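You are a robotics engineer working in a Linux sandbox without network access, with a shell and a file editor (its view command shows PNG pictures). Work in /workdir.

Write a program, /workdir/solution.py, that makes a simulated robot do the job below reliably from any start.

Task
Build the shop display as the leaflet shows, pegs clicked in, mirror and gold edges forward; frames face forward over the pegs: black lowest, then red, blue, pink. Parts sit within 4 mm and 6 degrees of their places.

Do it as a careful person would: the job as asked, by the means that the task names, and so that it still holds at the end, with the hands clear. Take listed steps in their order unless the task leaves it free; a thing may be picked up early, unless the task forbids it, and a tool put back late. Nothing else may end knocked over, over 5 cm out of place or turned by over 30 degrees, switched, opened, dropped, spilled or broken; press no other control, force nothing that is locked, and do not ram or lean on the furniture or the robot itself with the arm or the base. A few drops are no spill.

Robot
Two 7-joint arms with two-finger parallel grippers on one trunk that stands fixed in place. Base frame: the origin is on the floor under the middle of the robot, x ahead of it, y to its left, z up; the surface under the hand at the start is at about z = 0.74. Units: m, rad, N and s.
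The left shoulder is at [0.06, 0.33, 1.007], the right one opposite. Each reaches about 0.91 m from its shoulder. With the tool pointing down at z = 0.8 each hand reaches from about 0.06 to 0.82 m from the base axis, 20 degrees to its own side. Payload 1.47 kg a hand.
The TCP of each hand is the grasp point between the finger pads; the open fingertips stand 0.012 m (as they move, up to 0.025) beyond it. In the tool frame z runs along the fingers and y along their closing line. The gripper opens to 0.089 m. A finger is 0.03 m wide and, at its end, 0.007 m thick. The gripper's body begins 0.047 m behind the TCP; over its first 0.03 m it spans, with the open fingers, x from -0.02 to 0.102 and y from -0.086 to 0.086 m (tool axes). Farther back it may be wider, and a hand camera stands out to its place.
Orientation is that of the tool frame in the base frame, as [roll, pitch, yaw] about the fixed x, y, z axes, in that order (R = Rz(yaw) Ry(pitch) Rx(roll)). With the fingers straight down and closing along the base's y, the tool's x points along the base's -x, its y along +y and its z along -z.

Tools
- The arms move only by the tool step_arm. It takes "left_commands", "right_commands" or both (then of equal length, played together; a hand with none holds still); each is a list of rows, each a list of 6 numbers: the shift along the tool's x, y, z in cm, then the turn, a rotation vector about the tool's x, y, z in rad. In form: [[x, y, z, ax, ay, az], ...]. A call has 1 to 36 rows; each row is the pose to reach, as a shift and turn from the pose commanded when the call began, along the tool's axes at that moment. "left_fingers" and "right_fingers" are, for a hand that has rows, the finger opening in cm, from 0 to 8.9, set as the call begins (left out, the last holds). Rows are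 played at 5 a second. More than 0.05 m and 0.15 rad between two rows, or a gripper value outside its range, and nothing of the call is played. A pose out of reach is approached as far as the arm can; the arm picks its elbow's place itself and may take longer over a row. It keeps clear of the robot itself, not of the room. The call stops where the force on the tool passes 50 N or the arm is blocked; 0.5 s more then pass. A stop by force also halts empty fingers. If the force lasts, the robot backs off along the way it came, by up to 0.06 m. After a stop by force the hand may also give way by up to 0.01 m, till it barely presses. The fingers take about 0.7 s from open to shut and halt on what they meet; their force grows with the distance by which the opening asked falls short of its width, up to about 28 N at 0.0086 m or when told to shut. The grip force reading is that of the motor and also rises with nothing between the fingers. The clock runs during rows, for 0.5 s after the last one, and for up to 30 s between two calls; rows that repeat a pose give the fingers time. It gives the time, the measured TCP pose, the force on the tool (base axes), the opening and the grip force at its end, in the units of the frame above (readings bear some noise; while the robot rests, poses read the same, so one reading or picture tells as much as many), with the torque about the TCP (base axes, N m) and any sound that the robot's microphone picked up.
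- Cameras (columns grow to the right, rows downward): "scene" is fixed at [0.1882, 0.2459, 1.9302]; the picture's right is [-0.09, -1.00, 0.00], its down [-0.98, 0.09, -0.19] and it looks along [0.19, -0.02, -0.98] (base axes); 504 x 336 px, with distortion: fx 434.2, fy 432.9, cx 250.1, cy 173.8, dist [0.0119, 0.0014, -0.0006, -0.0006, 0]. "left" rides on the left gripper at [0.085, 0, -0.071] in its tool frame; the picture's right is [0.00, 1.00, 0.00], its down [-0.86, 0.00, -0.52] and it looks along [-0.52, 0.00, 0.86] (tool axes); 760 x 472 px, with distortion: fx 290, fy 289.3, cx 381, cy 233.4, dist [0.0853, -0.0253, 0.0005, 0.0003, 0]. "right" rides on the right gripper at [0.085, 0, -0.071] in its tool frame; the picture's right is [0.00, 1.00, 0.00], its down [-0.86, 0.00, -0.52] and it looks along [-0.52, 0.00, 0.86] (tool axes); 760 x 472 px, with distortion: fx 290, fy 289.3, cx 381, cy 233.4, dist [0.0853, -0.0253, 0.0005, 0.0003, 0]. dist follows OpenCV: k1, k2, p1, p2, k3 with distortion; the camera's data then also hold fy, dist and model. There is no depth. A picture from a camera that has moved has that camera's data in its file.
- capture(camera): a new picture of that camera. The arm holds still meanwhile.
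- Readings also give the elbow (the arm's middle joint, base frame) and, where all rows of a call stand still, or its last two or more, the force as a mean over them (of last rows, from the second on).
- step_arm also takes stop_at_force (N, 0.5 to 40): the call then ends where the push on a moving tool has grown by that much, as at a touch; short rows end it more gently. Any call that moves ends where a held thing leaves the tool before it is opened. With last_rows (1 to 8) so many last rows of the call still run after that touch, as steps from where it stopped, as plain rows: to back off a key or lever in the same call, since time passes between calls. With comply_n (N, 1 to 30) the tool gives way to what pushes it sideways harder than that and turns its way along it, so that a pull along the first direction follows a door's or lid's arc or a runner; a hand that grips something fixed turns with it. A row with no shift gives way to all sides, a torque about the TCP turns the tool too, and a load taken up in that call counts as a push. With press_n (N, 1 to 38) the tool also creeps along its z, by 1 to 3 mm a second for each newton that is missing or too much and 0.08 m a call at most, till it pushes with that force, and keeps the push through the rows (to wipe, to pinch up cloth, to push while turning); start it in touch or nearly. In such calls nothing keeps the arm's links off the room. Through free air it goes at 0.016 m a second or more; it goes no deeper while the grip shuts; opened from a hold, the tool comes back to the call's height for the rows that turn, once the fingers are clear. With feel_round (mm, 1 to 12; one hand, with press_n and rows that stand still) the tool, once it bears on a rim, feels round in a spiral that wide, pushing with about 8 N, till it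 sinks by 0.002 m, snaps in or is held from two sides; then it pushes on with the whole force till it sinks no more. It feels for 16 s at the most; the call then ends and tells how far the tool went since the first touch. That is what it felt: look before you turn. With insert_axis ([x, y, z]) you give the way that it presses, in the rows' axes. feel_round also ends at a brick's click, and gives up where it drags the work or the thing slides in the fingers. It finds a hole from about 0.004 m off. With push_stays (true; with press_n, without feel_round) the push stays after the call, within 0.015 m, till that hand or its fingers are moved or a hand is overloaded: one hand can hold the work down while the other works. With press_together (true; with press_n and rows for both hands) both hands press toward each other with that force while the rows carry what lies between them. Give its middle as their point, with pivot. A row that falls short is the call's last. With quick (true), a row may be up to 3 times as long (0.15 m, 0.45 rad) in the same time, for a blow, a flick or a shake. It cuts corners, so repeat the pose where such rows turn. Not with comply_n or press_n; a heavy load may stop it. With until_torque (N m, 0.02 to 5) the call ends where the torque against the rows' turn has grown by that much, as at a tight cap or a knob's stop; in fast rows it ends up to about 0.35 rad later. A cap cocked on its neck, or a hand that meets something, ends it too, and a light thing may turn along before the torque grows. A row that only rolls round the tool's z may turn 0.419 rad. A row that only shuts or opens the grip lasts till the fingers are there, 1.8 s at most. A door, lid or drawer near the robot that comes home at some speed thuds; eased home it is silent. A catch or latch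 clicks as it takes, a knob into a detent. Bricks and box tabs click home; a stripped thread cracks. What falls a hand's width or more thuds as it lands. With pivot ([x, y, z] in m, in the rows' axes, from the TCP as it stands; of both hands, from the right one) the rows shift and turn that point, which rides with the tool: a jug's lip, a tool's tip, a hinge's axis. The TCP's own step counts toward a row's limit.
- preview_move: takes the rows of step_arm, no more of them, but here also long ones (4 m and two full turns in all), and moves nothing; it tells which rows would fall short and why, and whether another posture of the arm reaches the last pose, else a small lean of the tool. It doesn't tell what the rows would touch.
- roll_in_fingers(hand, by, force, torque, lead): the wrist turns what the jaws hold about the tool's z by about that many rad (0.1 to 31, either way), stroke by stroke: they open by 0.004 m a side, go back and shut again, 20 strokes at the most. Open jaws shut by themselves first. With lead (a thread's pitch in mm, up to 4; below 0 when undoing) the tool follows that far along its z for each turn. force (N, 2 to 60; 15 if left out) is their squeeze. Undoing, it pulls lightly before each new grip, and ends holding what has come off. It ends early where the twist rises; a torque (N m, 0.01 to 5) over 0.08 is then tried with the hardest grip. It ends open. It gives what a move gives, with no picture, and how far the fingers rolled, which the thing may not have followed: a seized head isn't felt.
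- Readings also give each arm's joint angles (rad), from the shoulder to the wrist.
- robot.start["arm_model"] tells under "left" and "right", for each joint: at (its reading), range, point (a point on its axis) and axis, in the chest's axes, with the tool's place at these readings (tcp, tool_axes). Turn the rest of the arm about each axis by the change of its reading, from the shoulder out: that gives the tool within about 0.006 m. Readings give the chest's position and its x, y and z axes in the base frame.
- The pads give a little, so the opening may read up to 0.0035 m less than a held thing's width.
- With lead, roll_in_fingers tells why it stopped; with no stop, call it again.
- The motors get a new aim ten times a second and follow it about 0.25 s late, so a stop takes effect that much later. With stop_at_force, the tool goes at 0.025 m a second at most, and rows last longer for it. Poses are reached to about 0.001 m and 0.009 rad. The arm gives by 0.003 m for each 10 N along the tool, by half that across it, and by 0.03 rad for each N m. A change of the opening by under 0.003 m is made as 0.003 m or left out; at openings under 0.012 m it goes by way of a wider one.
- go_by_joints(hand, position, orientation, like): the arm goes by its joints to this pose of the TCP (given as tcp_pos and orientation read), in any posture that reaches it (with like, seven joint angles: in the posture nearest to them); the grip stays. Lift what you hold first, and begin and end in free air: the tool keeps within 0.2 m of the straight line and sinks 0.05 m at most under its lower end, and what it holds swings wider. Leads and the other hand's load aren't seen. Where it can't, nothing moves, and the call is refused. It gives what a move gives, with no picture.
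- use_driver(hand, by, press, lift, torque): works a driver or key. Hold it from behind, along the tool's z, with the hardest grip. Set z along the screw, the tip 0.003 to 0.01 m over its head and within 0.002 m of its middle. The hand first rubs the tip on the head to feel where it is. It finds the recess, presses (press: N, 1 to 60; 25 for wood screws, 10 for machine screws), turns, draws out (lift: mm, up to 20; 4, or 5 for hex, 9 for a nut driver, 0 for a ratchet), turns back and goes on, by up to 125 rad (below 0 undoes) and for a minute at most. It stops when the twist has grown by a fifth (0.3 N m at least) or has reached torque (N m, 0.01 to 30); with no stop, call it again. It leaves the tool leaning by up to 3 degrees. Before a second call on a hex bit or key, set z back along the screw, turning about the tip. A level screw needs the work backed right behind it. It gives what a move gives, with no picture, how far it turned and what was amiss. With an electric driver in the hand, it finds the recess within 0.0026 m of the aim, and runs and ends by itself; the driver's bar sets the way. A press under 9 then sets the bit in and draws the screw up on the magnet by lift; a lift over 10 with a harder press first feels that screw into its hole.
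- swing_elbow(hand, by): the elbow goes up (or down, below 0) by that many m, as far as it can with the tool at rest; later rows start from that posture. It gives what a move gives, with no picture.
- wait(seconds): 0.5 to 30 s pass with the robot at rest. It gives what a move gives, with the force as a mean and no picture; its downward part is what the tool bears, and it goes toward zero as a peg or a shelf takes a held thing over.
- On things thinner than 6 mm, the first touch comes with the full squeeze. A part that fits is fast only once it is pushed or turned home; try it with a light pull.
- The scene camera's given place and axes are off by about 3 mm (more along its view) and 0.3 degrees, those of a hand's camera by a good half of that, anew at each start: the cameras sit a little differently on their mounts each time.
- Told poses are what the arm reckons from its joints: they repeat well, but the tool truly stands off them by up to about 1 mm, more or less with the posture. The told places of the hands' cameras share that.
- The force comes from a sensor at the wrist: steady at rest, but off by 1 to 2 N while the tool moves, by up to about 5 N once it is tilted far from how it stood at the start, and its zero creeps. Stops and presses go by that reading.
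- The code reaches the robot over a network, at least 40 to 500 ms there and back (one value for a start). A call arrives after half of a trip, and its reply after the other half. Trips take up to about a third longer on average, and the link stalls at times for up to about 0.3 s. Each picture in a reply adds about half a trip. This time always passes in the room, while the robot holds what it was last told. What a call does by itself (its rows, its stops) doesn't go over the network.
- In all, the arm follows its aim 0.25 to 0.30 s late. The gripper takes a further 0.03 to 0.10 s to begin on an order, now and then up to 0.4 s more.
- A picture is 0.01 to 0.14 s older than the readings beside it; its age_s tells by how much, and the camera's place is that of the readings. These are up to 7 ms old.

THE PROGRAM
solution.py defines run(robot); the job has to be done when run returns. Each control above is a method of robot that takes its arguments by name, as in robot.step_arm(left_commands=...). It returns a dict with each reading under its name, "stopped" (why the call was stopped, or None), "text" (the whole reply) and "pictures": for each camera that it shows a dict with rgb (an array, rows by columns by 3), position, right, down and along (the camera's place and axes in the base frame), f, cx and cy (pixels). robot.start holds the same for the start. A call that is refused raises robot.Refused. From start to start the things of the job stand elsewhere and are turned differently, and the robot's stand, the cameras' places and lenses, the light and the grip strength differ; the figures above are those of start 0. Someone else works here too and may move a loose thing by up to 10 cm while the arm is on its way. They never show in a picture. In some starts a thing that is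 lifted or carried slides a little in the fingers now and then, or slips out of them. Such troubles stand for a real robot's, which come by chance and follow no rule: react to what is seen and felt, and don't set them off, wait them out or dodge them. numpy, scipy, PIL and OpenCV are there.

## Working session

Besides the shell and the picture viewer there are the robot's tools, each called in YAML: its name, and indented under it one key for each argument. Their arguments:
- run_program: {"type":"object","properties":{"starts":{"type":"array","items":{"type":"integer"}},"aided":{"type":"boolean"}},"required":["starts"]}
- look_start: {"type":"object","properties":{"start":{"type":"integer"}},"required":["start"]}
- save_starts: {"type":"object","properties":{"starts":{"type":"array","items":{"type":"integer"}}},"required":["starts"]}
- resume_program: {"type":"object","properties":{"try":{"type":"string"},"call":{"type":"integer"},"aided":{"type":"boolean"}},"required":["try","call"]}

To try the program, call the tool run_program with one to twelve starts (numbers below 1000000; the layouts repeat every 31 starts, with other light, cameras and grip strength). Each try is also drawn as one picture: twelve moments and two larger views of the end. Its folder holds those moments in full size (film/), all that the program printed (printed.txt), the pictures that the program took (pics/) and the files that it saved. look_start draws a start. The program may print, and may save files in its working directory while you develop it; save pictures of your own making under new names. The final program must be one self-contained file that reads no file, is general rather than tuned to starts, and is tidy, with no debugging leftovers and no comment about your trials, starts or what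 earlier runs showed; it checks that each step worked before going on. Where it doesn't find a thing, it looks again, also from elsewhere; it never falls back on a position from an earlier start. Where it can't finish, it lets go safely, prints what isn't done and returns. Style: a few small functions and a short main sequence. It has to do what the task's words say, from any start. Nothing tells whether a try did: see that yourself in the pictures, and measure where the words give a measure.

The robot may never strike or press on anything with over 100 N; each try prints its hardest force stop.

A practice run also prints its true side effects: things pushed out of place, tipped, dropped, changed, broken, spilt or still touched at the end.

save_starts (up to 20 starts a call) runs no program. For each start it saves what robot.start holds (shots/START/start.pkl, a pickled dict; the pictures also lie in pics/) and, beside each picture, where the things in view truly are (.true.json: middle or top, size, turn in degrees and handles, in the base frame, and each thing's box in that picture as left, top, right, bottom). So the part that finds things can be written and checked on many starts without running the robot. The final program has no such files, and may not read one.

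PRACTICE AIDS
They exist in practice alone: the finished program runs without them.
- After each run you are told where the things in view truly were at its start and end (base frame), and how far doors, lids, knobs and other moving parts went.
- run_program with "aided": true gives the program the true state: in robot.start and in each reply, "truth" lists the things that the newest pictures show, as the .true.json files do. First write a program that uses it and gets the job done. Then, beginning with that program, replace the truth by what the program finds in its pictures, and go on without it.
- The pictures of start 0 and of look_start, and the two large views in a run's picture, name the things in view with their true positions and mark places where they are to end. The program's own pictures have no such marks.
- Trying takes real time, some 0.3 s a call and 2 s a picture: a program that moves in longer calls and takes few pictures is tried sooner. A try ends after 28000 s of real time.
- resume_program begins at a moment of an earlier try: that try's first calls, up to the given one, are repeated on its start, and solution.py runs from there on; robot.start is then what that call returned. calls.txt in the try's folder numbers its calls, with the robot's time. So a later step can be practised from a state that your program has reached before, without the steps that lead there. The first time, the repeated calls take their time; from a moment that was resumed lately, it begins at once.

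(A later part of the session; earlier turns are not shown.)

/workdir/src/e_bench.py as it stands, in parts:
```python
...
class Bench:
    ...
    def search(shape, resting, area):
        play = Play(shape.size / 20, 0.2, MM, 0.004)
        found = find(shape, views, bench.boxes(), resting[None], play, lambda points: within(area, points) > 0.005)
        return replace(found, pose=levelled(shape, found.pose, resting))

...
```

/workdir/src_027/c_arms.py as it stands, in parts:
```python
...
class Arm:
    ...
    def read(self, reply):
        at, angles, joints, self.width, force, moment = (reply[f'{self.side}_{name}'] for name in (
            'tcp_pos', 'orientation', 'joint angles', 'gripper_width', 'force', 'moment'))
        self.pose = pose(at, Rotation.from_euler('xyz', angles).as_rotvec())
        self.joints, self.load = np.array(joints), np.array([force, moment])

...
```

```bash
cd /workdir && sed -n 1589,1736p runs/028_start53/log.txt | cut -c1-210 | grep -v "move \|park \|picture"
```

```text
   921 #399 bring seat pink frame (0 64 131)
   921 #399  best_plan pink frame@(466 -221 763)
   921 #399   = plan 8.0 right grasp at(54 4 24) z(-0.57 0.00 -0.82) x(-0.82 0.00 0.57) w16 spot (518 -403 740) yaw 105.3 tilt 0.0 cpu 2.5
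   921 #399  take_hold pink frame@(466 -221 763) right grasp at(54 4 24) z(-0.57 0.00 -0.82) x(-0.82 0.00 0.57) w16
   928 #400    step r n=15  -> (439.1 -275.3 833.8) F(-0.2 -0.5 0.0) w26.9  q(0.51 -0.11 -0.57 2.65 1.01 0.62 -2.10)
   928 #401   track pink frame@(466 -221 763)
   928 #401    refit share 0.78 of 271 moved (-0.2 -0.3 0.1) (0.0 0.0 -0.9) cpu 0.1
   928 #401    =  (457 -218 740) yaw -113.7 tilt 0.0 | est-true (1.5 -1.9 -0.1) yaw -114.0 tilt 0
   928 #401   TROUBLE there is no room round the pink frame
   928 #401 empty_hands 
   928 #401 bring seat pink frame (0 64 131)
   928 #401  best_plan pink frame@(466 -222 763)
   928 #401   = plan 9.2 right grasp at(32 6 30) z(0.00 0.00 -1.00) x(-1.00 0.00 -0.00) w19 spot (549 -282 740) yaw 178.6 tilt 0.0 cpu 1.8
   928 #401  take_hold pink frame@(466 -222 763) right grasp at(32 6 30) z(0.00 0.00 -1.00) x(-1.00 0.00 -0.00) w19
   934 #402    step r n=11  -> (449.8 -249.2 828.3) F(-0.7 -0.2 0.1) w26.9  q(0.48 0.00 -0.27 2.48 -0.01 0.66 -0.95)
   935 #403    step r n=2 fingers=2.9 -> (449.6 -249.0 828.5) F(-0.6 -0.1 0.2) w29.9 
   935 #404   track pink frame@(466 -222 763)
   935 #404    refit share 0.74 of 284 moved (0.4 0.7 0.1) (0.0 0.0 -0.1) cpu 0.1
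   935 #404    =  (458 -217 740) yaw -113.8 tilt 0.0 | est-true (1.9 -1.3 0.0) yaw -114.0 tilt 0
   938 #405   step r n=11 stop_at_force=6 -> (449.9 -249.3 778.2) F(-0.3 0.0 -0.1) w29.9 
   938 #406   track pink frame@(466 -221 763)
   938 #406    refit share 0.46 of 294 moved (0.1 -0.1 0.1) (-0.0 0.0 0.1) cpu 0.1
   938 #406    =  (458 -217 740) yaw -113.8 tilt 0.1 | est-true (2.0 -1.3 0.1) yaw -114.0 tilt 0
   938 #406   close_on right pink frame@(466 -221 763)
   940 #407    step r n=2 fingers=0.0 -> (450.0 -249.4 778.5) F(-0.6 -0.6 0.6) w19.7 
   942 #408  step r n=6  -> (450.4 -249.0 818.2) F(-0.6 -0.2 0.0) w19.7 
   942 #408  put_down right (549 -282 740) yaw 178.6 tilt 0.0
   946 #409    step r n=16  -> (516.5 -286.1 813.4) F(-0.7 -0.3 -0.1) w19.7  q(0.45 0.22 -0.36 2.27 0.12 0.67 0.03)
   946 #409   track_held right
   946 #410    fit share 0.39 of 301 moved (0.2 -0.5 0.2) (-1.7 0.0 0.7) cpu 0.0
   946 #410    fit share 0.38 of 290 moved (1.0 -0.6 1.6) (-1.5 1.7 0.6) cpu 0.0
   946 #410    look_at 0.224
   952 #411      step l n=26  -> (551.0 -175.7 955.6) F(-0.7 1.3 1.3) w25.8  q(0.67 0.65 0.04 1.28 0.44 0.99 2.32)
   952 #412    refit share 0.44 of 562 moved (0.6 -0.4 1.6) (-1.2 2.1 0.1) cpu 0.2
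   958 #413      step l n=26  -> (300.2 619.7 1123.8) F(-0.7 1.1 1.4) w25.8  q(0.05 -0.47 -0.69 1.92 -0.29 1.59 2.23)
   958 #413    =  (549 -282 776) yaw 179.1 tilt 2.4 | est-true (-0.4 -1.0 0.6) yaw -180.0 tilt 1
   961 #414   step r n=8 stop_at_force=3 -> (515.5 -285.7 783.3) F(-0.7 -0.1 -0.1) w19.7 
   962 #415   step r n=5 stop_at_force=3 -> (515.6 -285.8 779.2) F(-0.5 -0.3 0.6) M(0.06 -0.04 0.01) w19.7 stopped in row 5 (right hand): the force on the tool changed by as much as was asked; the commanded pos
   962 #415   let_go right
   964 #416    step r n=2 fingers=2.7 -> (515.5 -285.8 779.1) F(-0.5 -0.2 0.1) w27.2 
   965 #417    step r n=5  -> (515.5 -287.0 829.2) F(-0.5 -0.4 0.1) w27.2 
   965 #418   track pink frame@(549 -291 763)
   965 #418    refit share 0.69 of 273 moved (-0.9 -0.1 0.2) (0.0 -0.0 1.2) cpu 0.1
   965 #418    =  (548 -282 740) yaw 179.7 tilt 0.0 | est-true (-0.8 -1.0 0.0) yaw 180.0 tilt 0
   965 #418 bring seat pink frame (0 64 131)
   965 #418  best_plan pink frame@(548 -291 763)
   965 #418   = plan 3.3 left grasp at(64 4 24) z(-0.97 0.00 -0.26) x(-0.26 0.00 0.97) w14 cpu 0.1
   965 #418  take_hold pink frame@(548 -291 763) left grasp at(64 4 24) z(-0.97 0.00 -0.26) x(-0.26 0.00 0.97) w14
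   970 #419     step r n=16  -> (300.2 -620.1 1121.0) F(-0.6 -0.4 -0.3) w27.2  q(0.07 -0.48 -0.70 1.92 -0.30 1.59 -0.06)
   977 #420    step l n=32 fingers=2.4 -> (475.3 -283.4 816.8) F(-1.0 1.6 0.6) w25.8  q(1.26 1.07 -0.04 1.25 -1.56 1.13 2.27)
   977 #421   track pink frame@(548 -291 763)
   977 #421    refit share 0.77 of 253 moved (-1.5 -0.2 0.0) (-0.0 -0.0 0.0) cpu 0.1
   977 #421    =  (547 -282 740) yaw 179.7 tilt 0.0 | est-true (-2.4 -1.3 0.1) yaw 180.0 tilt 0
   980 #422   step l n=12 stop_at_force=6 -> (476.3 -284.8 775.3) F(-0.8 1.4 1.0) w25.8 
   980 #423   track pink frame@(547 -291 763)
   980 #423    refit share 0.70 of 236 moved (1.9 -0.1 0.1) (0.0 -0.0 -0.2) cpu 0.1
   980 #423    =  (549 -282 740) yaw 179.5 tilt 0.0 | est-true (-0.4 -1.4 0.1) yaw 180.0 tilt 0
   982 #424   step l n=1 stop_at_force=6 -> (478.3 -285.7 774.3) F(-1.1 1.4 0.8) w25.8 
   982 #424   close_on left pink frame@(548 -291 763)
   983 #425    step l n=2 fingers=0.0 -> (478.3 -285.8 774.5) F(-0.6 1.5 0.9) w13.6 
   985 #426  step l n=6  -> (477.9 -285.3 814.2) F(-0.7 1.5 0.2) w13.6 
   985 #426  insert left seat pink frame (0 64 131) (0 0 0) yaw 0.0 tilt 0.0
   993 #427    step l n=36  -> (390.4 199.5 951.8) F(-0.6 1.1 0.7) w13.6  q(0.49 -0.08 -0.78 2.55 1.12 1.50 -2.50)
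   993 #427   track_held left
   993 #428    fit share 0.47 of 279 moved (1.6 -0.2 0.1) (0.2 7.4 3.2) cpu 0.0
   993 #428    fit share 0.46 of 273 moved (1.5 -3.2 1.7) (0.2 7.3 2.9) cpu 0.0
   993 #428    =  (391 130 916) yaw 91.9 tilt 7.8 | est-true (-3.1 0.5 -0.9) yaw 93.0 tilt 2
   993 #428   seat_pose seat pink frame (0 64 131)
   993 #428    track plinth@(455 128 750) 0.004
   993 #428     refit share 0.66 of 120 moved (-0.4 -1.1 -0.3) (0.0 -0.0 0.1) cpu 0.1
   993 #428     =  (455 127 740) yaw 88.7 tilt 0.0 | est-true (0.1 -0.9 -0.3) yaw 89.0 tilt 0
   993 #428    fit share 0.64 of 44 moved (0.1 -0.1 -0.0) (0.0 0.0 -0.0) cpu 0.0
   993 #428    = (392 128 871) yaw 88.7 tilt 0.0 
   993 #428   misfit 14.42 (0.7 -2.9 46.0) (7.8 -0.4 3.3)
   996 #429   step l n=12 stop_at_force=5 -> (390.1 198.4 926.5) F(-0.6 1.1 0.7) w13.6 
   996 #429   track_held left 0
   996 #430    fit share 0.47 of 294 moved (0.3 -0.0 0.0) (-0.1 -1.2 0.1) cpu 0.0
   996 #430    fit share 0.50 of 293 moved (0.3 -2.8 -0.9) (0.1 -2.0 0.5) cpu 0.0
   996 #430    =  (392 128 892) yaw 88.3 tilt 1.7 | est-true (-2.9 0.3 -1.3) yaw 89.0 tilt 10
   996 #430   seat_pose seat pink frame (0 64 131)
   996 #430    track plinth@(455 127 750) 0.004
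   996 #430     refit share 0.59 of 102 moved (0.1 -0.3 -0.2) (0.0 -0.0 -0.1) cpu 0.1
   996 #430     =  (455 127 740) yaw 88.6 tilt 0.0 | est-true (0.2 -1.2 -0.2) yaw 89.0 tilt 0
   996 #430    fit share 0.50 of 49 moved (-0.0 0.0 -0.1) (0.0 -0.0 -0.0) cpu 0.0
   996 #430    = (391 128 871) yaw 88.6 tilt 0.0 
   996 #430   misfit 6.41 (-0.1 -0.1 20.5) (-1.7 0.0 -0.2)
   996 #430   work_in left pink frame (390 199 906) yaw -116.4 tilt 105.1 0.0018
  1002 #431    step l n=24 stop_at_force=3.5 -> (390.3 199.1 905.7) F(-0.6 1.8 3.5) w13.6 
  1002 #431    = 1 
  1002 #431   track_held left 0
  1002 #432    fit share 0.46 of 289 moved (-0.3 -0.2 -0.0) (0.0 0.2 0.2) cpu 0.0
  1002 #432    fit share 0.52 of 292 moved (-0.1 -2.8 -0.9) (-0.1 -0.6 0.4) cpu 0.0
  1002 #432    =  (392 126 871) yaw 89.2 tilt 0.9 | est-true (-2.6 -1.9 -2.1) yaw 90.0 tilt 8
  1002 #432   seat_pose seat pink frame (0 64 131)
  1002 #432    track plinth@(455 127 750) 0.004
  1002 #432     refit share 0.62 of 123 moved (0.0 0.1 -0.1) (-0.0 -0.0 -0.0) cpu 0.1
  1002 #432     =  (455 127 740) yaw 88.6 tilt 0.0 | est-true (0.2 -1.1 -0.1) yaw 89.0 tilt 0
  1002 #432    fit share 0.54 of 57 moved (-0.0 0.1 -0.1) (0.0 0.0 -0.0) cpu 0.0
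  1002 #432    = (392 129 871) yaw 88.6 tilt 0.0 
  1002 #432   misfit 0.84 (-2.6 -0.5 -0.3) (-0.5 0.8 0.7)
  1002 #432   let_go left
  1004 #433    step l n=2 fingers=2.1 -> (390.1 199.2 904.9) F(-0.5 1.4 0.8) w20.4 
  1006 #434    step l n=5  -> (385.1 200.4 954.5) F(-0.3 1.3 0.9) w20.4 
  1006 #434   = (392 129 871) yaw 88.6 tilt 0.0 
  1006 #435  confirm seat pink frame (0 64 131) pink frame@(383 126 894)
  1006 #435   look_at 0.224
  1006 #435    straighten left
  1011 #436     step l n=16  -> (452.1 145.2 1016.9) F(-0.5 1.3 1.6) w20.4  q(0.74 0.20 -0.51 1.67 0.33 1.72 -1.68)
  1011 #437   sits_right seat pink frame (0 64 131) pink frame@(383 126 894)
  1011 #437    seat_pose seat pink frame (0 64 131)
  1011 #437     track plinth@(455 127 750) 0.004
  1011 #437      refit share 0.64 of 349 moved (-0.0 0.7 -0.2) (-0.0 0.0 0.2) cpu 0.2
  1011 #437      =  (455 128 740) yaw 88.7 tilt 0.0 | est-true (0.2 -0.4 -0.2) yaw 89.0 tilt 0
  1011 #437     fit share 0.61 of 209 moved (0.3 -0.1 -0.1) (0.0 0.0 0.0) cpu 0.0
  1011 #437     = (392 129 871) yaw 88.8 tilt 0.0 
  1011 #437    refit share 0.66 of 678 moved (2.8 2.1 0.2) (0.2 -0.2 2.9) cpu 0.1
  1011 #437    misfit 0.93 (-0.7 -2.9 0.1) (-0.7 0.6 3.4)
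  1011 #437    = 1 (395 128 871) yaw 92.2 tilt 0.9 | est-true (-0.8 -0.4 0.2) yaw 92.0 tilt 0
  1011 #437 inspect 
```

```bash
cd /workdir && for r in runs/024_* runs/028_*; do echo -n "$(basename $r) "; grep -A12 "sits_right seat .* frame" $r/log.txt | grep misfit | sed 's/.*misfit //' | awk '{printf "%s ", $1}'; echo; done; grep -h "TROUBLE" runs/028_*/log.txt | sed 's/.*TROUBLE//' | sort | uniq -c
```

```text
024_start0 1.31 1.35 0.27 0.30 0.28 0.23 0.60 0.54 0.44 0.32 
024_start10 0.37 0.27 0.18 0.29 0.42 0.55 0.47 0.38 
024_start11 0.60 0.70 0.17 0.28 
024_start13 0.23 0.40 0.28 0.45 0.34 0.43 0.14 0.37 
024_start14 1.02 1.18 
024_start15 0.35 0.28 0.51 0.34 0.18 0.27 0.61 0.45 
024_start2 0.23 0.13 0.30 0.24 0.43 0.27 0.31 0.40 
024_start20 0.91 0.29 0.42 0.42 0.74 0.34 0.36 0.65 
024_start3 0.38 0.63 0.36 0.43 0.35 0.65 0.35 0.19 
024_start30 0.33 0.41 0.34 0.40 0.28 0.32 0.33 0.33 
024_start4 0.25 0.52 1.27 1.25 0.30 1.04 1.04 1.02 0.97 
024_start7 0.10 0.71 0.36 0.93 
028_start32 
028_start36 0.53 0.37 0.34 0.41 0.32 0.27 0.20 0.25 
028_start37 0.51 0.33 0.32 0.29 0.50 0.45 0.24 0.29 
028_start39 0.66 0.40 0.29 0.49 0.50 0.71 0.64 0.79 
028_start40 0.37 0.17 0.29 0.47 0.44 0.22 0.26 0.38 
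028_start43 0.41 0.24 
028_start47 0.60 0.33 
028_start48 0.31 0.29 0.20 0.22 0.70 0.46 0.42 0.20 
028_start49 
028_start50 
028_start52 
028_start53 0.69 0.19 0.18 0.93 0.50 0.18 0.38 0.93 
      1  the blue frame is not where it was
      1  the blue frame slipped out of the fingers
      6  the hands can not get at the shelf
      2  the left hand found no way
      5  the peg is not where it was
      1  the peg slipped out of the fingers
      1  the right hand found no way
      2  the shelf slipped out of the fingers
      1  there is no room round the pink frame
```

```bash
cd /workdir && python - <<'E'
import re,glob,collections
D=collections.defaultdict(list)
for f in sorted(glob.glob('runs/02[48]_*/log.txt')):
    cur=None
    for l in open(f):
        m=re.search(r'sits_right seat ([a-z ]+?) \(',l)
        if m: cur=m[1]
        m=re.search(r'misfit (\S+)',l)
        if m and cur: D['frame' if 'frame' in cur else cur].append(float(m[1])); cur=None
for k,v in D.items(): v=sorted(v); print(k,len(v),'median',v[len(v)//2],'top',v[-12:])
E
for r in 40 43 48 50 53; do grep -B7 "TROUBLE the .* is not where" runs/028_start$r/log.txt | grep -v "move \|park \|picture" | cut -c1-190; echo; done
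```

```text
side panel 48 median 0.27 top [0.48, 0.5, 0.5, 0.51, 0.53, 0.59, 0.6, 0.61, 0.72, 0.75, 0.8, 0.95]
shelf 91 median 0.25 top [0.34, 0.36, 0.37, 0.37, 0.37, 0.37, 0.39, 0.41, 0.42, 0.45, 0.5, 0.62]
mirror 20 median 0.22 top [0.21, 0.22, 0.22, 0.23, 0.25, 0.26, 0.28, 0.33, 0.35, 0.38, 0.38, 0.49]
header 34 median 0.29 top [0.34, 0.37, 0.4, 0.43, 0.48, 0.48, 0.49, 0.51, 0.55, 0.56, 0.6, 0.65]
name plate 34 median 0.25 top [0.28, 0.29, 0.29, 0.31, 0.31, 0.36, 0.38, 0.4, 0.42, 0.43, 0.75, 0.82]
frame 137 median 0.37 top [0.93, 0.93, 0.97, 1.02, 1.02, 1.04, 1.04, 1.18, 1.25, 1.27, 1.31, 1.35]
   474 #222    step r n=30  -> (337.4 244.7 812.1) F(0.3 0.0 0.4) w19.6  q(1.19 0.74 -0.09 1.43 0.07 0.97 -0.37)
   476 #223    step r n=2 fingers=2.5 -> (337.4 244.6 812.1) F(0.4 0.0 0.4) w25.6 
   476 #224   track peg@(328 231 746)
   476 #224    refit share 0.69 of 174 moved (1.2 -1.1 -0.0) (48.9 -173.2 -0.4) cpu 0.1
   476 #224    =  (323 238 746) yaw 38.0 tilt 90.3 | est-true (-83.4 16.8 -46.8) yaw -150.0 tilt 0
   476 #224   TROUBLE the peg is not where it was

   506 #223    step l n=16  -> (474.1 32.8 815.0) F(-0.3 0.3 0.3) w19.6  q(0.68 0.34 -0.05 2.07 0.02 0.73 -0.61)
   507 #224    step l n=2 fingers=2.9 -> (474.1 32.8 815.0) F(-0.2 0.2 0.4) w29.7 
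   507 #225   track peg@(475 33 746)
   507 #225    refit share 0.68 of 144 moved (0.1 2.8 -0.0) (171.2 55.0 0.1) cpu 0.1
   507 #225    =  (472 45 746) yaw 15.4 tilt 89.9 | est-true (-51.4 31.4 -0.7) yaw 90.0 tilt 90
   507 #225   TROUBLE the peg is not where it was
--
   951 #413   step r n=11 stop_at_force=6 -> (725.9 -87.5 782.9) F(1.0 -0.8 0.4) w25.9 
   951 #414   track blue frame@(731 -28 763)
   951 #414    refit share 0.28 of 169 moved (0.0 0.9 0.3) (0.0 -0.0 0.4) cpu 0.1
   951 #414    =  (721 -28 740) yaw -89.7 tilt 0.0 | est-true (0.9 -0.7 -0.1) yaw -90.0 tilt 0
   952 #415   step r n=2 fingers=2.6 -> (725.8 -87.4 783.1) F(0.8 -0.8 0.3) w25.9 
   954 #416   step r n=4  -> (725.5 -87.7 832.7) F(1.1 -0.4 0.1) w25.9 
   954 #416   TROUBLE the blue frame is not where it was

   287 #132   straighten left
   297 #133    step l n=23 fingers=2.5 -> (234.3 -13.3 816.6) F(-0.5 -0.5 -0.1) w25.3  q(2.68 0.52 -1.56 2.49 0.75 0.81 0.19)
   297 #134   track peg@(250 -20 746)
   297 #134    refit share 0.71 of 168 moved (-2.5 -0.6 -0.0) (-0.2 -0.3 43.1) cpu 0.1
   297 #134    =  (238 -25 746) yaw 112.9 tilt 89.7 | est-true (-47.4 -117.6 0.3) yaw -176.0 tilt 90
   297 #134   TROUBLE the peg is not where it was

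   534 #206    step r n=22  -> (788.4 -220.4 824.2) F(-0.5 0.0 -0.4) w19.2  q(0.48 0.87 -0.43 1.42 0.55 0.51 -0.25)
   535 #207    step r n=2 fingers=3.7 -> (788.3 -220.7 824.2) F(-0.3 -0.2 -0.4) w37.2 
   535 #208   track peg@(791 -226 746)
   535 #208    refit share 0.00 of 150 moved (0.0 0.0 0.0) (0.0 -0.0 0.0) cpu 0.1
   535 #208    =  (791 -215 746) yaw 4.4 tilt 90.0 | est-true (-21.7 -124.7 0.3) yaw 86.0 tilt 90
   535 #208   TROUBLE the peg is not where it was

   266 #120    step l n=13 fingers=2.5 -> (293.1 -62.8 815.7) F(0.3 0.5 -0.3) w25.2  q(1.09 0.19 -0.06 2.29 0.02 0.66 -1.23)
   266 #121   track peg@(304 -50 746)
   266 #121    refit share 0.73 of 141 moved (0.0 -1.5 -0.0) (-0.2 0.1 26.2) cpu 0.1
   266 #121    =  (301 -62 746) yaw 167.3 tilt 90.2 | est-true (-224.3 114.5 0.2) yaw 21.0 tilt 90
   266 #121   TROUBLE the peg is not where it was
```

```bash
cd /workdir && python - <<'E'
import re,glob,collections
for f in sorted(glob.glob('runs/02[48]_*/log.txt')):
    L=open(f).read().split('\n'); g=None
    for i,l in enumerate(L):
        m=re.search(r'take_(?:hold|over).*grasp (.*)',l)
        if m: g=m[1]
        m=re.search(r'insert (\w+) seat (\w+) frame',l)
        if m:
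            out=[]; held=False; fin=''
            for k in L[i+1:i+200]:
                if 'track_held' in k: held=True
                mm=re.search(r'=\s+\(.*yaw (\S+) tilt (\S+) \| est-true (\(.*\)) yaw (\S+) tilt (\S+)',k)
                if mm and held and len(out)<3:
                    out.append(f"{mm[2]:>4}/{mm[5]:>2} {(float(mm[1])-float(mm[4])+180)%360-180:4.0f} {mm[3]:17s}"); held=False
                if 'sits_right' in k: fin='*'
                mm=re.search(r'misfit (\S+)',k)
                if mm and fin: fin=mm[1]; break
            print(f[5:-8].replace('start',''),m[2][:3],re.sub(r' x\(.*?\)','',g)[:42].ljust(42),'|'.join(out[::2]),fin)
E
```

```text
024_0 bla at(54 4 24) z(-0.57 0.00 -0.82) w16         0.3/18   -6 (4.2 9.3 12.9)   | 0.7/ 1    0 (1.0 -0.4 1.1)    1.31
024_0 bla at(54 4 24) z(-0.57 0.00 -0.82) w16         0.8/ 1   -0 (0.3 0.6 0.7)    | 0.0/ 0    0 (0.3 1.2 0.8)     0.27
024_0 red at(54 4 24) z(-0.77 0.00 -0.64) w16         1.4/ 1   -0 (0.5 0.8 -0.0)   | 0.6/ 1    0 (0.5 1.0 -0.2)    0.30
024_0 blu at(54 4 24) z(-0.57 0.00 -0.82) w16         0.9/ 1    0 (0.4 1.0 -0.3)   | 0.2/ 0    0 (1.0 1.4 -0.4)    0.28
024_0 pin at(64 4 24) z(-0.97 0.00 -0.26) w14         0.7/ 0   -0 (1.1 0.4 -0.6)   | 0.4/ 1    0 (1.1 0.1 -0.2)    0.23
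024_10 bla at(54 4 24) z(-0.57 0.00 -0.82) w16         1.0/ 1    0 (0.7 1.0 -0.7)   | 0.5/ 0   -0 (0.9 0.7 -0.6)    0.37
024_10 red at(54 4 24) z(-0.57 0.00 -0.82) w16         0.8/ 1    0 (2.3 0.2 0.4)    | 0.2/ 0    0 (1.9 0.4 0.3)     0.27
024_10 blu at(54 4 24) z(-0.77 0.00 -0.64) w16         0.4/ 0    0 (1.2 0.4 0.1)    | 0.2/ 1    0 (0.7 1.2 0.7)     0.18
024_10 pin at(64 4 24) z(-0.97 0.00 -0.26) w14         0.5/ 1    0 (1.1 1.2 -1.4)   | 0.1/ 0    0 (0.9 1.0 -0.7)    0.29
024_11 bla at(54 4 24) z(-0.57 0.00 -0.82) w16         0.9/ 1   -0 (0.8 -0.7 0.3)   | 1.1/ 0   -0 (1.3 0.0 0.7)     0.60
024_11 red at(54 4 24) z(-0.57 0.00 -0.82) w16         1.6/ 2    0 (2.1 1.6 0.9)    | 0.6/ 0    0 (2.8 3.5 1.7)     0.70
024_11 blu at(54 4 24) z(-0.57 0.00 -0.82) w16         1.9/ 1   -2 (2.3 1.1 -0.8)   | 0.1/ 0   -0 (1.7 1.1 1.6)     0.17
024_11 pin at(64 4 24) z(-0.97 0.00 -0.26) w14         0.2/ 0    0 (1.4 0.5 2.7)    | 0.3/ 0    0 (1.9 0.5 3.6)     0.28
024_13 bla at(54 4 24) z(-0.57 0.00 -0.82) w16         0.7/ 1   -0 (1.1 -1.0 -1.2)  | 0.2/ 0    0 (1.7 -0.2 -0.9)   0.23
024_13 red at(54 4 24) z(-0.57 0.00 -0.82) w16         1.1/ 0    0 (1.2 -0.0 -0.6)  | 1.1/ 2   -0 (1.6 -0.4 -0.4)   0.40
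024_13 blu at(54 4 24) z(-0.57 0.00 -0.82) w16         1.1/ 1   -0 (1.6 0.1 -0.1)   | 0.0/ 0    0 (1.2 -0.7 0.2)    0.28
024_13 pin at(64 4 24) z(-0.97 0.00 -0.26) w14         0.8/ 1   -0 (1.5 -0.0 -0.4)  | 0.2/ 0   -0 (1.4 0.1 -1.0)    0.45
024_14 bla at(36 5 28) z(-0.50 0.37 -0.78) w18 lean   16.2/21    2 (1.8 -2.7 -5.0)  | 1.5/ 7    1 (1.3 0.1 -4.8)    1.02
024_14 bla at(54 4 24) z(-0.57 0.00 -0.82) w16         
024_15 bla at(54 4 24) z(-0.57 0.00 -0.82) w16         0.3/ 0    0 (1.7 -0.4 0.1)   | 0.7/ 0   -0 (1.4 0.2 0.5)     0.35
024_15 red at(54 4 24) z(-0.77 0.00 -0.64) w16         2.3/ 2    0 (0.8 0.8 -0.6)   | 0.2/ 0   -0 (0.7 0.5 0.3)     0.28
024_15 blu at(0 7 30) z(0.71 0.00 -0.71) w24           0.1/ 1    0 (1.3 -1.8 -1.3)  | 0.3/ 1   -0 (1.6 -1.5 -1.1)   0.51
024_15 pin at(64 4 24) z(-0.97 0.00 -0.26) w14         0.8/ 1   -0 (0.9 -0.0 0.2)   | 0.9/ 0    0 (1.1 0.4 0.7)     0.34
024_2 bla at(54 4 24) z(-0.57 0.00 -0.82) w16         1.6/ 1    0 (-0.0 1.3 -1.0)  | 0.2/ 0    0 (-0.4 0.7 -0.1)   0.23
024_2 red at(54 4 24) z(-0.57 0.00 -0.82) w16         0.1/ 0    1 (1.0 1.1 -0.4)   | 0.4/ 0    0 (1.6 0.9 0.5)     0.13
024_2 blu at(54 4 24) z(-0.57 0.00 -0.82) w16         0.8/ 1    0 (0.1 1.5 -0.4)   | 0.4/ 0    0 (-0.4 1.6 0.1)    0.30
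024_2 pin at(64 4 24) z(-0.97 0.00 -0.26) w14         0.5/ 1   -0 (1.1 1.1 -0.0)   | 0.3/ 1    0 (1.1 0.2 0.6)     0.24
024_20 bla at(54 4 24) z(-0.57 0.00 -0.82) w16         0.5/ 2    0 (1.5 3.9 0.1)    | 0.2/ 1   -0 (1.3 3.8 -1.2)    0.91
024_20 red at(54 4 24) z(-0.57 0.00 -0.82) w16         0.5/ 1    0 (1.6 0.6 -0.6)   | 0.5/ 0    0 (1.3 0.1 0.1)     0.29
024_20 blu at(54 4 24) z(-0.57 0.00 -0.82) w16         0.4/ 0    0 (0.5 0.7 -1.0)   | 0.1/ 0   -0 (1.4 1.2 0.4)     0.42
024_20 pin at(64 4 24) z(-0.97 0.00 -0.26) w14         0.9/ 1    0 (1.4 -0.2 0.3)   | 0.7/ 1    0 (1.0 -0.3 -0.2)   0.42
024_3 bla at(54 4 24) z(-0.57 0.00 -0.82) w16         0.5/ 1    0 (1.8 0.2 0.3)    | 0.7/ 1   -0 (1.2 -0.0 0.3)    0.38
024_3 red at(54 4 24) z(-0.57 0.00 -0.82) w16         0.9/ 1    0 (1.5 1.8 -0.0)   | 0.6/ 0    0 (1.5 2.0 0.7)     0.63
024_3 blu at(36 5 28) z(-0.50 0.37 -0.78) w18 lean   17.1/19   -1 (0.8 0.3 -0.1)   | 0.3/ 1    1 (1.2 -0.4 0.4)    0.36
024_3 pin at(64 4 24) z(-0.97 0.00 -0.26) w14         0.6/ 1    0 (1.3 -0.3 -0.0)  | 0.3/ 0   -0 (1.8 -0.2 -0.3)   0.43
024_30 bla at(54 4 24) z(-0.57 0.00 -0.82) w16         1.3/ 1   -0 (1.2 0.8 -0.4)   | 0.5/ 0   -0 (1.3 0.6 -0.4)    0.33
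024_30 red at(64 4 24) z(-0.88 0.00 -0.47) w14         1.7/ 2   -0 (0.8 -0.2 0.2)   | 0.3/ 0    0 (0.9 0.4 0.6)     0.41
024_30 blu at(54 4 24) z(-0.57 0.00 -0.82) w16         0.9/ 1   -0 (1.3 -0.6 -0.2)  | 0.3/ 0   -0 (1.2 -0.8 0.2)    0.34
024_30 pin at(64 4 24) z(-0.97 0.00 -0.26) w14         0.2/ 0    0 (1.0 0.5 -0.1)   | 0.5/ 0    0 (1.0 0.2 -0.2)    0.40
024_4 bla at(54 4 24) z(-0.57 0.00 -0.82) w16         2.1/ 2    0 (-1.3 1.2 -0.1)  | 0.4/ 0    1 (-1.3 0.7 0.6)    0.25
024_4 red at(54 4 24) z(-0.57 0.00 -0.82) w16         1.6/ 1    0 (-1.3 -1.4 0.3)  | 0.3/ 0    0 (-1.3 -2.3 -0.3)  0.52
024_4 blu at(32 6 30) z(0.37 0.00 -0.93) w19          2.8/ 1   -1 (-2.1 5.7 0.4)   | 0.1/ 2   -1 (-1.9 5.9 -1.0)   1.27
024_4 blu at(54 4 24) z(-0.57 0.00 -0.82) w16         0.7/ 1    0 (-0.5 1.1 -0.1)  | 0.5/ 0    0 (-1.0 0.6 -0.0)   0.30
024_4 pin at(64 4 24) z(-0.97 0.00 -0.26) w14         1.0/ 1    1 (-0.4 2.4 -0.1)  | 0.4/ 0    0 (-0.6 2.3 -0.1)   1.04
024_4 pin at(64 4 24) z(-0.97 0.00 -0.26) w14         2.4/ 3    0 (-1.2 1.9 1.7)   | 0.3/ 0   -1 (-0.8 2.3 2.5)    1.02
024_7 bla at(0 7 30) z(0.71 0.00 -0.71) w24           2.9/ 3   -0 (-1.2 0.4 0.0)   | 0.8/ 0   -0 (-1.4 1.0 -0.1)   0.10
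024_7 red at(32 6 30) z(0.37 0.00 -0.93) w19          0.3/ 0    1 (-0.8 1.4 -0.8)  | 0.2/ 1    0 (-1.5 1.6 0.1)    0.71
024_7 blu at(32 6 30) z(0.37 0.00 -0.93) w19          0.7/ 0   -0 (-1.5 1.4 0.3)   | 0.5/ 0    0 (-1.8 1.3 0.5)    0.36
024_7 pin at(64 4 24) z(-0.97 0.00 -0.26) w14         2.3/ 2   -0 (-1.5 2.6 1.4)   | 0.2/ 0    0 (-1.5 2.1 0.5)    0.93
028_36 bla at(64 4 24) z(-0.88 0.00 -0.47) w14         1.3/ 1   -0 (1.1 -0.6 -0.4)  | 0.1/ 0   -0 (1.2 -0.0 0.5)    0.53
028_36 red at(32 6 30) z(0.00 0.00 -1.00) w19          1.8/ 2   -0 (1.1 -1.0 0.0)   | 0.1/ 0    0 (1.2 -0.6 0.4)    0.37
028_36 blu at(54 4 24) z(-0.57 0.00 -0.82) w16         4.4/ 5    0 (1.5 -0.0 -0.4)  | 0.4/ 0    0 (1.4 0.2 -0.4)    0.34
028_36 pin at(64 4 24) z(-0.97 0.00 -0.26) w14         1.2/ 1   -0 (1.8 -1.0 0.6)   | 0.7/ 1    0 (1.5 -1.0 0.4)    0.41
028_37 bla at(54 4 24) z(-0.57 0.00 -0.82) w16         0.7/ 1    0 (0.7 1.0 0.1)    | 0.8/ 3    1 (1.4 1.7 -0.6)    0.51
028_37 red at(32 6 30) z(0.00 0.00 -1.00) w19          1.2/ 2    0 (1.5 -1.0 -0.7)  | 0.1/ 0   -0 (1.5 -0.7 -0.2)   0.33
028_37 blu at(54 4 24) z(-0.57 0.00 -0.82) w16         1.0/ 1    0 (1.1 0.4 -1.2)   | 0.5/ 1   -1 (0.8 0.6 -0.9)    0.32
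028_37 pin at(64 4 24) z(-0.97 0.00 -0.26) w14         0.7/ 1    0 (1.4 -0.2 -1.2)  | 0.5/ 1   -0 (1.5 1.0 -0.8)    0.29
028_39 bla at(54 4 24) z(-0.57 0.00 -0.82) w16         0.8/ 1    1 (1.2 0.0 0.3)    | 0.2/ 0   -0 (1.7 0.3 -0.4)    0.66
028_39 red at(54 4 24) z(-0.57 0.00 -0.82) w16         1.3/ 1    0 (0.4 0.8 0.2)    | 0.6/ 3    1 (0.5 1.2 -0.2)    0.40
028_39 blu at(54 4 24) z(-0.57 0.00 -0.82) w16         1.2/ 2    1 (1.2 0.9 -0.5)   | 0.3/ 1    1 (1.6 0.3 -0.2)    0.29
028_39 pin at(64 4 24) z(-0.97 0.00 -0.26) w14         0.4/ 1   -0 (0.8 -0.4 -0.1)  | 0.5/ 1    0 (0.7 -0.5 0.7)    0.49
028_40 bla at(54 4 24) z(-0.57 0.00 -0.82) w16         0.7/ 1    0 (0.7 -0.1 -1.2)  | 0.4/ 3    0 (2.1 0.0 -0.8)    0.37
028_40 red at(54 4 24) z(-0.57 0.00 -0.82) w16         0.8/ 1    0 (0.5 -0.0 -0.1)  | 0.3/ 0    0 (1.4 0.1 0.3)     0.17
028_40 blu at(54 4 24) z(-0.57 0.00 -0.82) w16         0.6/ 1    0 (1.1 -0.4 -0.4)  | 0.1/ 0    0 (1.4 -0.7 -0.8)   0.29
028_40 pin at(64 4 24) z(-0.97 0.00 -0.26) w14         0.8/ 1    0 (2.0 0.2 -0.6)   | 0.3/ 0    0 (1.3 0.6 -1.0)    0.47
028_43 bla at(54 4 24) z(-0.57 0.00 -0.82) w16         1.6/ 2   -0 (0.6 0.3 0.1)    | 0.5/ 0    0 (1.1 -0.1 0.0)    0.41
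028_43 red at(54 4 24) z(-0.57 0.00 -0.82) w16         0.7/ 1    0 (0.7 0.3 0.5)    | 0.3/ 0   -0 (1.6 0.4 0.8)     0.24
028_47 bla at(32 6 30) z(0.00 0.00 -1.00) w19          1.5/ 2   -0 (0.8 -1.2 -0.4)  | 0.1/ 0    0 (1.8 -1.2 -0.3)   0.60
028_47 red at(54 4 24) z(-0.57 0.00 -0.82) w16         0.4/ 1   -0 (1.5 0.0 -0.1)   | 0.4/ 0   -0 (0.8 0.7 -0.6)    0.33
028_48 bla at(32 6 30) z(0.00 0.00 -1.00) w19          1.4/ 1    0 (0.7 -1.1 -0.3)  | 0.4/ 0   -0 (1.4 -0.7 -0.0)   0.31
028_48 red at(54 4 24) z(-0.57 0.00 -0.82) w16         1.0/ 1    0 (0.9 0.9 -1.2)   | 0.1/ 0   -0 (1.8 0.0 -0.7)    0.29
028_48 blu at(54 4 24) z(-0.77 0.00 -0.64) w16         0.2/ 0   -0 (1.1 1.6 -1.1)   | 0.3/ 0    0 (0.7 1.5 0.4)     0.20
028_48 pin at(64 4 24) z(-0.97 0.00 -0.26) w14         0.3/ 1    1 (0.8 0.6 -0.6)   | 0.2/ 0    0 (1.1 0.5 -0.7)    0.22
028_53 bla at(32 6 30) z(0.00 0.00 -1.00) w19          0.2/ 1    0 (-1.0 1.2 -0.5)  | 0.2/ 1   -0 (-0.6 1.7 0.1)    0.69
028_53 red at(32 6 30) z(0.00 0.00 -1.00) w19          1.7/ 2    0 (-0.8 0.0 -0.5)  | 0.2/ 0    0 (-1.5 0.1 -0.9)   0.19
028_53 blu at(32 6 30) z(0.00 0.00 -1.00) w19          1.9/ 1   -0 (-0.7 0.7 -0.4)  | 0.3/ 1    0 (-1.2 0.6 0.2)    0.18
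028_53 pin at(64 4 24) z(-0.97 0.00 -0.26) w14         7.8/ 2   -1 (-3.1 0.5 -0.9)  | 0.9/ 8   -1 (-2.6 -1.9 -2.1)  0.93
```

```bash
cd /workdir && sed -n 1,106p src/b_vision.py; sed -n 205,340p src/b_vision.py
```

```text
# ---------------------------------------------------------------- seeing

ANY = (-9, -9, 369, 369)
PAINTS = {  # Ranges of hue (degrees), saturation and brightness: from, wholly from, wholly to, to.
    'table': [((125, 140, 158, 167), (0.15, 0.27, 0.6, 0.7), (0.15, 0.25, 2, 2))],
    'teal': [((161, 170, 190, 198), (0.2, 0.33, 2, 2), (0.06, 0.14, 2, 2)),
             ((152, 160, 190, 198), (0.56, 0.68, 2, 2), (0.06, 0.14, 2, 2))],
    'navy': [((180, 200, 242, 255), (0.1, 0.2, 2, 2), (0.02, 0.08, 0.68, 0.8))],
    'blue': [((175, 212, 245, 258), (0.28, 0.45, 2, 2), (0.12, 0.22, 2, 2))],
    'red': [((-16, -8, 12, 26), (0.25, 0.52, 2, 2), (0.15, 0.28, 2, 2))],
    'pink': [((-40, -25, 8, 25), (0.06, 0.17, 0.42, 0.55), (0.36, 0.52, 2, 2))],
    'gold': [((36, 42, 65, 95), (0.28, 0.45, 2, 2), (0.14, 0.26, 2, 2)),
             ((28, 34, 65, 95), (0.58, 0.7, 2, 2), (0.14, 0.26, 2, 2)),
             ((28, 36, 105, 122), (0.5, 0.62, 2, 2), (0.05, 0.1, 0.33, 0.45))],
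    'wood': [((18, 25, 41, 48), (0.2, 0.3, 0.8, 2), (0.12, 0.3, 2, 2))],
    'card': [((18, 25, 56, 66), (0.25, 0.36, 2, 2), (0.12, 0.24, 2, 2))],
    'purple': [((250, 265, 300, 315), (0.25, 0.4, 2, 2), (0.06, 0.14, 2, 2))],
    'white': [(ANY, (-1, -1, 0.17, 0.27), (0.5, 0.72, 2, 2))],
    'grey': [(ANY, (-1, -1, 0.16, 0.28), (-1, -1, 0.7, 0.85))],
    'black': [(ANY, (-1, -1, 0.36, 0.52), (-1, -1, 0.17, 0.42))],
    'shade': [(ANY, (-1, -1, 2, 2), (-1, -1, 0.35, 0.7))],
    'glass': [(ANY, (-1, -1, 2, 2), (-1, -1, 0.5, 0.7))]}


class View:
    """A picture freed of its distortion, with the pose of its camera and the robot's boxes at that time."""

    def __init__(self, picture, camera, robot_boxes, gain):
        self.camera, self.robot_boxes, self.gain, self.known = camera, robot_boxes, gain, {}
        self.focal, self.middle = np.array([picture['f'], picture['fy']]), np.array([picture['cx'], picture['cy']]) - 0.5
        self.lens = np.r_[np.c_[np.diag(self.focal), self.middle], [Z]]
        whole = np.dstack([picture['rgb'], np.full(picture['rgb'].shape[:2], 255)]).astype(np.uint8)
        flat = cv2.undistort(whole, self.lens, np.array(picture['dist'], float))
        self.rgb, self.valid = cv2.GaussianBlur(flat[..., :3], (0, 0), 0.5), (flat[..., 3] == 255).astype(np.uint8)
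        self.hsv = cv2.cvtColor(self.rgb, cv2.COLOR_RGB2HSV_FULL)

    def project(self, points):
        local = (points - self.camera[:3, 3]) @ self.camera[:3, :3]
        return local[..., :2] / np.maximum(local[..., 2:], 0.005) * self.focal + self.middle, local[..., 2]

    def rays(self, pixels):
        return np.c_[(pixels - self.middle) / self.focal, np.ones(len(pixels))] @ self.camera[:3, :3].T

    def likeness(self, paint):
        """How much each pixel looks like this paint, from 0 to 255."""
        if paint not in self.known:
            level, ramp, layers = np.arange(256) / 256, (0, 255, 255, 0), []
            for hue, saturation, brightness in PAINTS[paint]:
                table = np.dstack([np.interp((level * 360 - hue[0]) % 360 + hue[0] + 1e-6, hue, ramp),
                                   np.interp(level, saturation, ramp), np.interp(level * self.gain, brightness, ramp)])
                h, s, v = cv2.split(cv2.LUT(self.hsv, table.astype(np.uint8)))
                layers.append(np.minimum(np.minimum(h, s), v))
            self.known[paint] = np.max(layers, 0) * self.valid
        return self.known[paint]

    def cover(self, boxes, shown=True):
        """The pixels of these boxes, or of those that are to be shown as far as higher ones leave them in sight."""
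        mask, points = np.zeros_like(self.valid), corners(boxes)
        (pixels, depths), shown = self.project(points), np.broadcast_to(shown, len(boxes))
        for k in np.argsort(points[..., 2].max(1)):
            if depths[k].max() > 0.005:
                cv2.fillConvexPoly(mask, cv2.convexHull(np.rint(pixels[k]).astype(np.int32)), int(shown[k]))
        return grown(mask, 2)

    def shadows(self, others):
        """The pixels that may be dark without showing a thin black thing: wide dark patches and the walls of other things."""
        rows, columns = np.mgrid[2:self.valid.shape[0]:4, 2:self.valid.shape[1]:4]
        boxes = others[(others['paint'] != 'white') & (others['half'].max(1) > 0.04)]
        far, _, normals = cast(self.camera[:3, 3], self.rays(np.c_[columns.ravel(), rows.ravel()]), joined([TOP, boxes]))
        walls = cv2.resize(np.uint8(255 * (np.isfinite(far) & (normals[:, 2] < 0.5))).reshape(rows.shape), self.valid.shape[::-1])
        return np.maximum(grown(walls, 2), grown(255 - grown(255 - self.likeness('black'), 9), 9))

    def evidence(self, paints, others):
        """Likeness to each paint, without the pixels that the robot and other things account for."""
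        told = np.maximum(self.cover(self.robot_boxes) * 255, self.shadows(others) if 'black' in paints else 0)
        for paint in set(others['paint']):
            shown = others['paint'] == paint
            told = np.maximum(told, (self.cover(others, shown) if paint == 'wood' else self.cover(others[shown])) * self.likeness(paint))
        return np.array([cv2.subtract(self.likeness(paint), grown(told, 1)) for paint in paints])


def grown(image, pixels):
    return cv2.dilate(image, np.ones((2 * pixels + 1,) * 2, np.uint8))


def sample(image, pixels):
    return cv2.remap(image, pixels.astype('f4'), None, cv2.INTER_LINEAR) if len(pixels) else np.zeros(pixels.shape[:2])


@dataclass
class Play:
    """How far a thing may be off: within a plane (shift, turn) and out of it (lift, tilt)."""
    shift: float
    turn: float
    lift: float = 1 * MM
    tilt: float = 0.004
    normal: np.ndarray = field(default_factory=Z.copy)

    def spread(self):
        along, zero = np.outer(self.normal, self.normal), np.zeros((3, 3))
        across = np.eye(3) - along
        return np.block([[self.shift * across + self.lift * along, zero], [zero, self.turn * along + self.tilt * across]])


        pixels, normals, depth = pixels[keep], normals[keep], depth[keep]
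        paint, own, upness, hidden = [], [], [], False
        for side in (-1.2, 1.2):
            far, which, normal = cast(eye, view.rays(pixels + side * normals), boxes)
            paint.append(np.where(np.isinf(far), 'table', boxes['paint'][which]))
            own.append(np.isfinite(far) & (which < len(shape.boxes)))
            upness.append(np.where(np.isinf(far), 1, normal[:, 2]))
            hidden = hidden | (~own[-1] & (far < depth - 2 * MM))
        same, step = paint[0] == paint[1], upness[0] - upness[1]
        shows = own[0] & ~hidden & (~same | (np.abs(step) > 0.6))
        self.view, self.at, self.normals = view, edges['at'][keep][shows], normals[shows]
        self.inner, self.outer = paint[0][shows], np.where(own[1], paint[1], '')[shows]
        self.crease = (same * np.sign(step))[shows, None]

    def measure(self, where, reach):
        """For each edge point: the pixel where the edge is seen, and how clearly."""
        view, offsets = self.view, np.arange(-2 * reach - 3, 2 * reach + 4) / 2
        pixels = view.project(place(where, self.at))[0]
        lines = pixels[:, None] + self.normals[:, None] * offsets[:, None]
        colours = sample(view.rgb, lines).astype(float)
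        slope = length(colours[:, 4:-2] - colours[:, 2:-4])
        darkens = np.sign(colours[:, :-6].sum(2) - colours[:, 6:].sum(2))
        fits = np.zeros_like(slope)
        for paint in set(self.inner) | set(self.outer) - {''}:
            like = sample(view.likeness(paint), lines) / 255
            before, after = like[:, :-6], like[:, 6:]
            inner = np.where(self.crease, (darkens == self.crease) * np.minimum(before, after) * 0.6, before - after)
            fits = np.maximum(fits, (self.inner == paint)[:, None] * inner)
            fits = np.maximum(fits, (self.outer == paint)[:, None] * (self.crease == 0) * (after - before))
        offsets = offsets[3:-3]
        best = (np.sqrt(slope) * fits * np.exp(-(offsets / reach) ** 2)).argmax(1)
        centre, each = offsets[best], np.arange(len(best))
        for _ in range(3):
            weights = slope ** 2 * np.exp(-(offsets - centre[:, None]) ** 2 / 1.5) + 1e-9
            centre = weights @ offsets / weights.sum(1)
        clear = np.minimum(1, 2.5 * fits[each, best]) * np.clip(slope[each, best] / 6 - 0.5, 0, 1)
        return pixels + self.normals * centre[:, None], clear

    def errors(self, where, seen, pivot):
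        """How far the seen edges are from the shape's, and how that changes with a small step of the shape."""
        view, points = self.view, place(where, self.at)
        pixels, depth = view.project(points)
        by_shift = np.c_[self.normals * view.focal, -(self.normals * (pixels - view.middle)).sum(1)] / depth[:, None]
        by_shift = by_shift @ view.camera[:3, :3].T
        return ((seen - pixels) * self.normals).sum(1), np.c_[by_shift, np.cross(points - place(where, pivot), by_shift)]


@dataclass
class Fit:
    pose: np.ndarray
    matched: float = 0.0
    expected: int = 0

    @property
    def share(self):
        return self.matched / (self.expected + 4)

    @property
    def worth(self):
        return self.share * self.matched


def fit(shape, views, others, start, play, guess=None, pivot=None):
    """Lays the shape's edges on those in the views, keeping within the play about the guess.

    Blur moves all edges in or out a little. That swell is found along with the pose, lest it be taken for distance.
    """
    where, guess, swell = start, start if guess is None else guess, 0
    pivot, stiffness = shape.centre if pivot is None else pivot, block_diag(inverse(play.spread() @ play.spread()), 1 / 0.4 ** 2)
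    for stage, reach in enumerate((7, 4, 3, 3)):
        if stage % 2 == 0:
            outlines = [o for o in (Outline(view, shape, where, others) for view in views) if len(o.at) > 3]
        if not outlines:
            return Fit(start)
        seen, clear = zip(*(o.measure(where, reach) for o in outlines))
        clear = np.concatenate(clear)
        for scale in np.geomspace(reach * 0.7, reach * 0.3, 4):
            errors, slopes = map(np.concatenate, zip(*(o.errors(where, s, pivot) for o, s in zip(outlines, seen))))
            errors, slopes = errors - swell, np.c_[slopes, np.ones(len(slopes))]
            weights = clear / (1 + (errors / scale) ** 2) ** 2
            weights *= 1.5 * min(1, 60 / (weights.sum() + 1e-9))
            off = np.r_[place(where, pivot) - place(guess, pivot), turn_of(where @ inverse(guess)), swell]
            step = np.linalg.solve(slopes.T * weights @ slopes + stiffness, slopes.T @ (weights * errors) - stiffness @ off)
            where, swell = nudged(where, pivot, step[:6]), np.clip(swell + step[6], -1, 1)
    return Fit(where, (clear * np.exp(-(errors / 1.5) ** 2)).sum(), len(clear))


def calibrated(mount, views, opening):
    """The camera's true pose on its hand, from where the open fingers show in views taken in the tool frame."""
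    shape, play = Shape(fingers(opening)), Play(1.8 * MM, 0.002, 1.8 * MM, 0.002)
    found = Fit(np.eye(4))
    for _ in range(2):
        found = fit(shape, views, gripper(opening)[4:10], found.pose, play, np.eye(4), mount[:3, 3])
    return inverse(found.pose) @ mount if found.share > 0.5 else mount


def best_fit(shape, views, others, starts, play):
    return max((fit(shape, views, others, start, play) for start in starts), key=lambda found: found.worth)


def turned_round(shape, where):
    """The pose that is most easily taken for this one."""
    return where @ turn_about(shape.centre, math.pi * (X if shape is PEG else Z))


def refit(shape, views, others, starts, play, roam):
    """The fit at the first of these poses, unless one within the roaming play of any of them is clearly better."""
    near = fit(shape, views, others, starts[0], play)
    steps = RANDOM.normal(size=(300, len(starts), 6)) @ roam.spread()
    poses = Search(shape, views, others).climb(nudged(np.array(starts), shape.centre, steps).reshape(-1, 4, 4), roam, 12)
    far = best_fit(shape, views, others, poses[:2], play)
    return far if far.worth > 1.15 * near.worth + 20 * shape.size else near


def find(shape, views, others, resting, play, inside):
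    """Looks for a shape wherever its centre is inside, in poses like the resting ones or, with none given, in any."""
    search = Search(shape, views, others)
    poses = search.tumbles(inside) if resting is None else search.guesses(resting, inside)
    poses = search.climb(poses, replace(play, shift=shape.size / 4, turn=0.6), 48)
    return best_fit(shape, views, others, [*poses[:3], turned_round(shape, poses[0])], play)


def bench_outline(views):
    """The corners of the green top, from where the views show it."""
    xs, ys = np.meshgrid(np.arange(0.1, 1.2, 0.005), np.arange(-0.7, 1.1, 0.005))
    cells = np.dstack([xs, ys, np.full_like(xs, TABLE)])
    green = np.any([sample(view.likeness('table') * (view.hsv[..., 1] > 80), view.project(cells)[0]) > 128 for view in views], 0)
    pieces = cv2.connectedComponents(cv2.erode(green.astype(np.uint8), np.ones((3, 3), np.uint8)))[1]
    largest = np.bincount(pieces[pieces > 0]).argmax()
    return cv2.convexHull(cells[pieces == largest][:, :2].astype('f4'))[:, 0]


def within(outline, points):
    """How far the points lie inside a convex outline."""
    inward = unit((np.roll(outline, -1, 0) - outline)[:, ::-1] * (-1, 1))
    return (points[..., :2] @ inward.T - (outline * inward).sum(1)).min(-1)
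```

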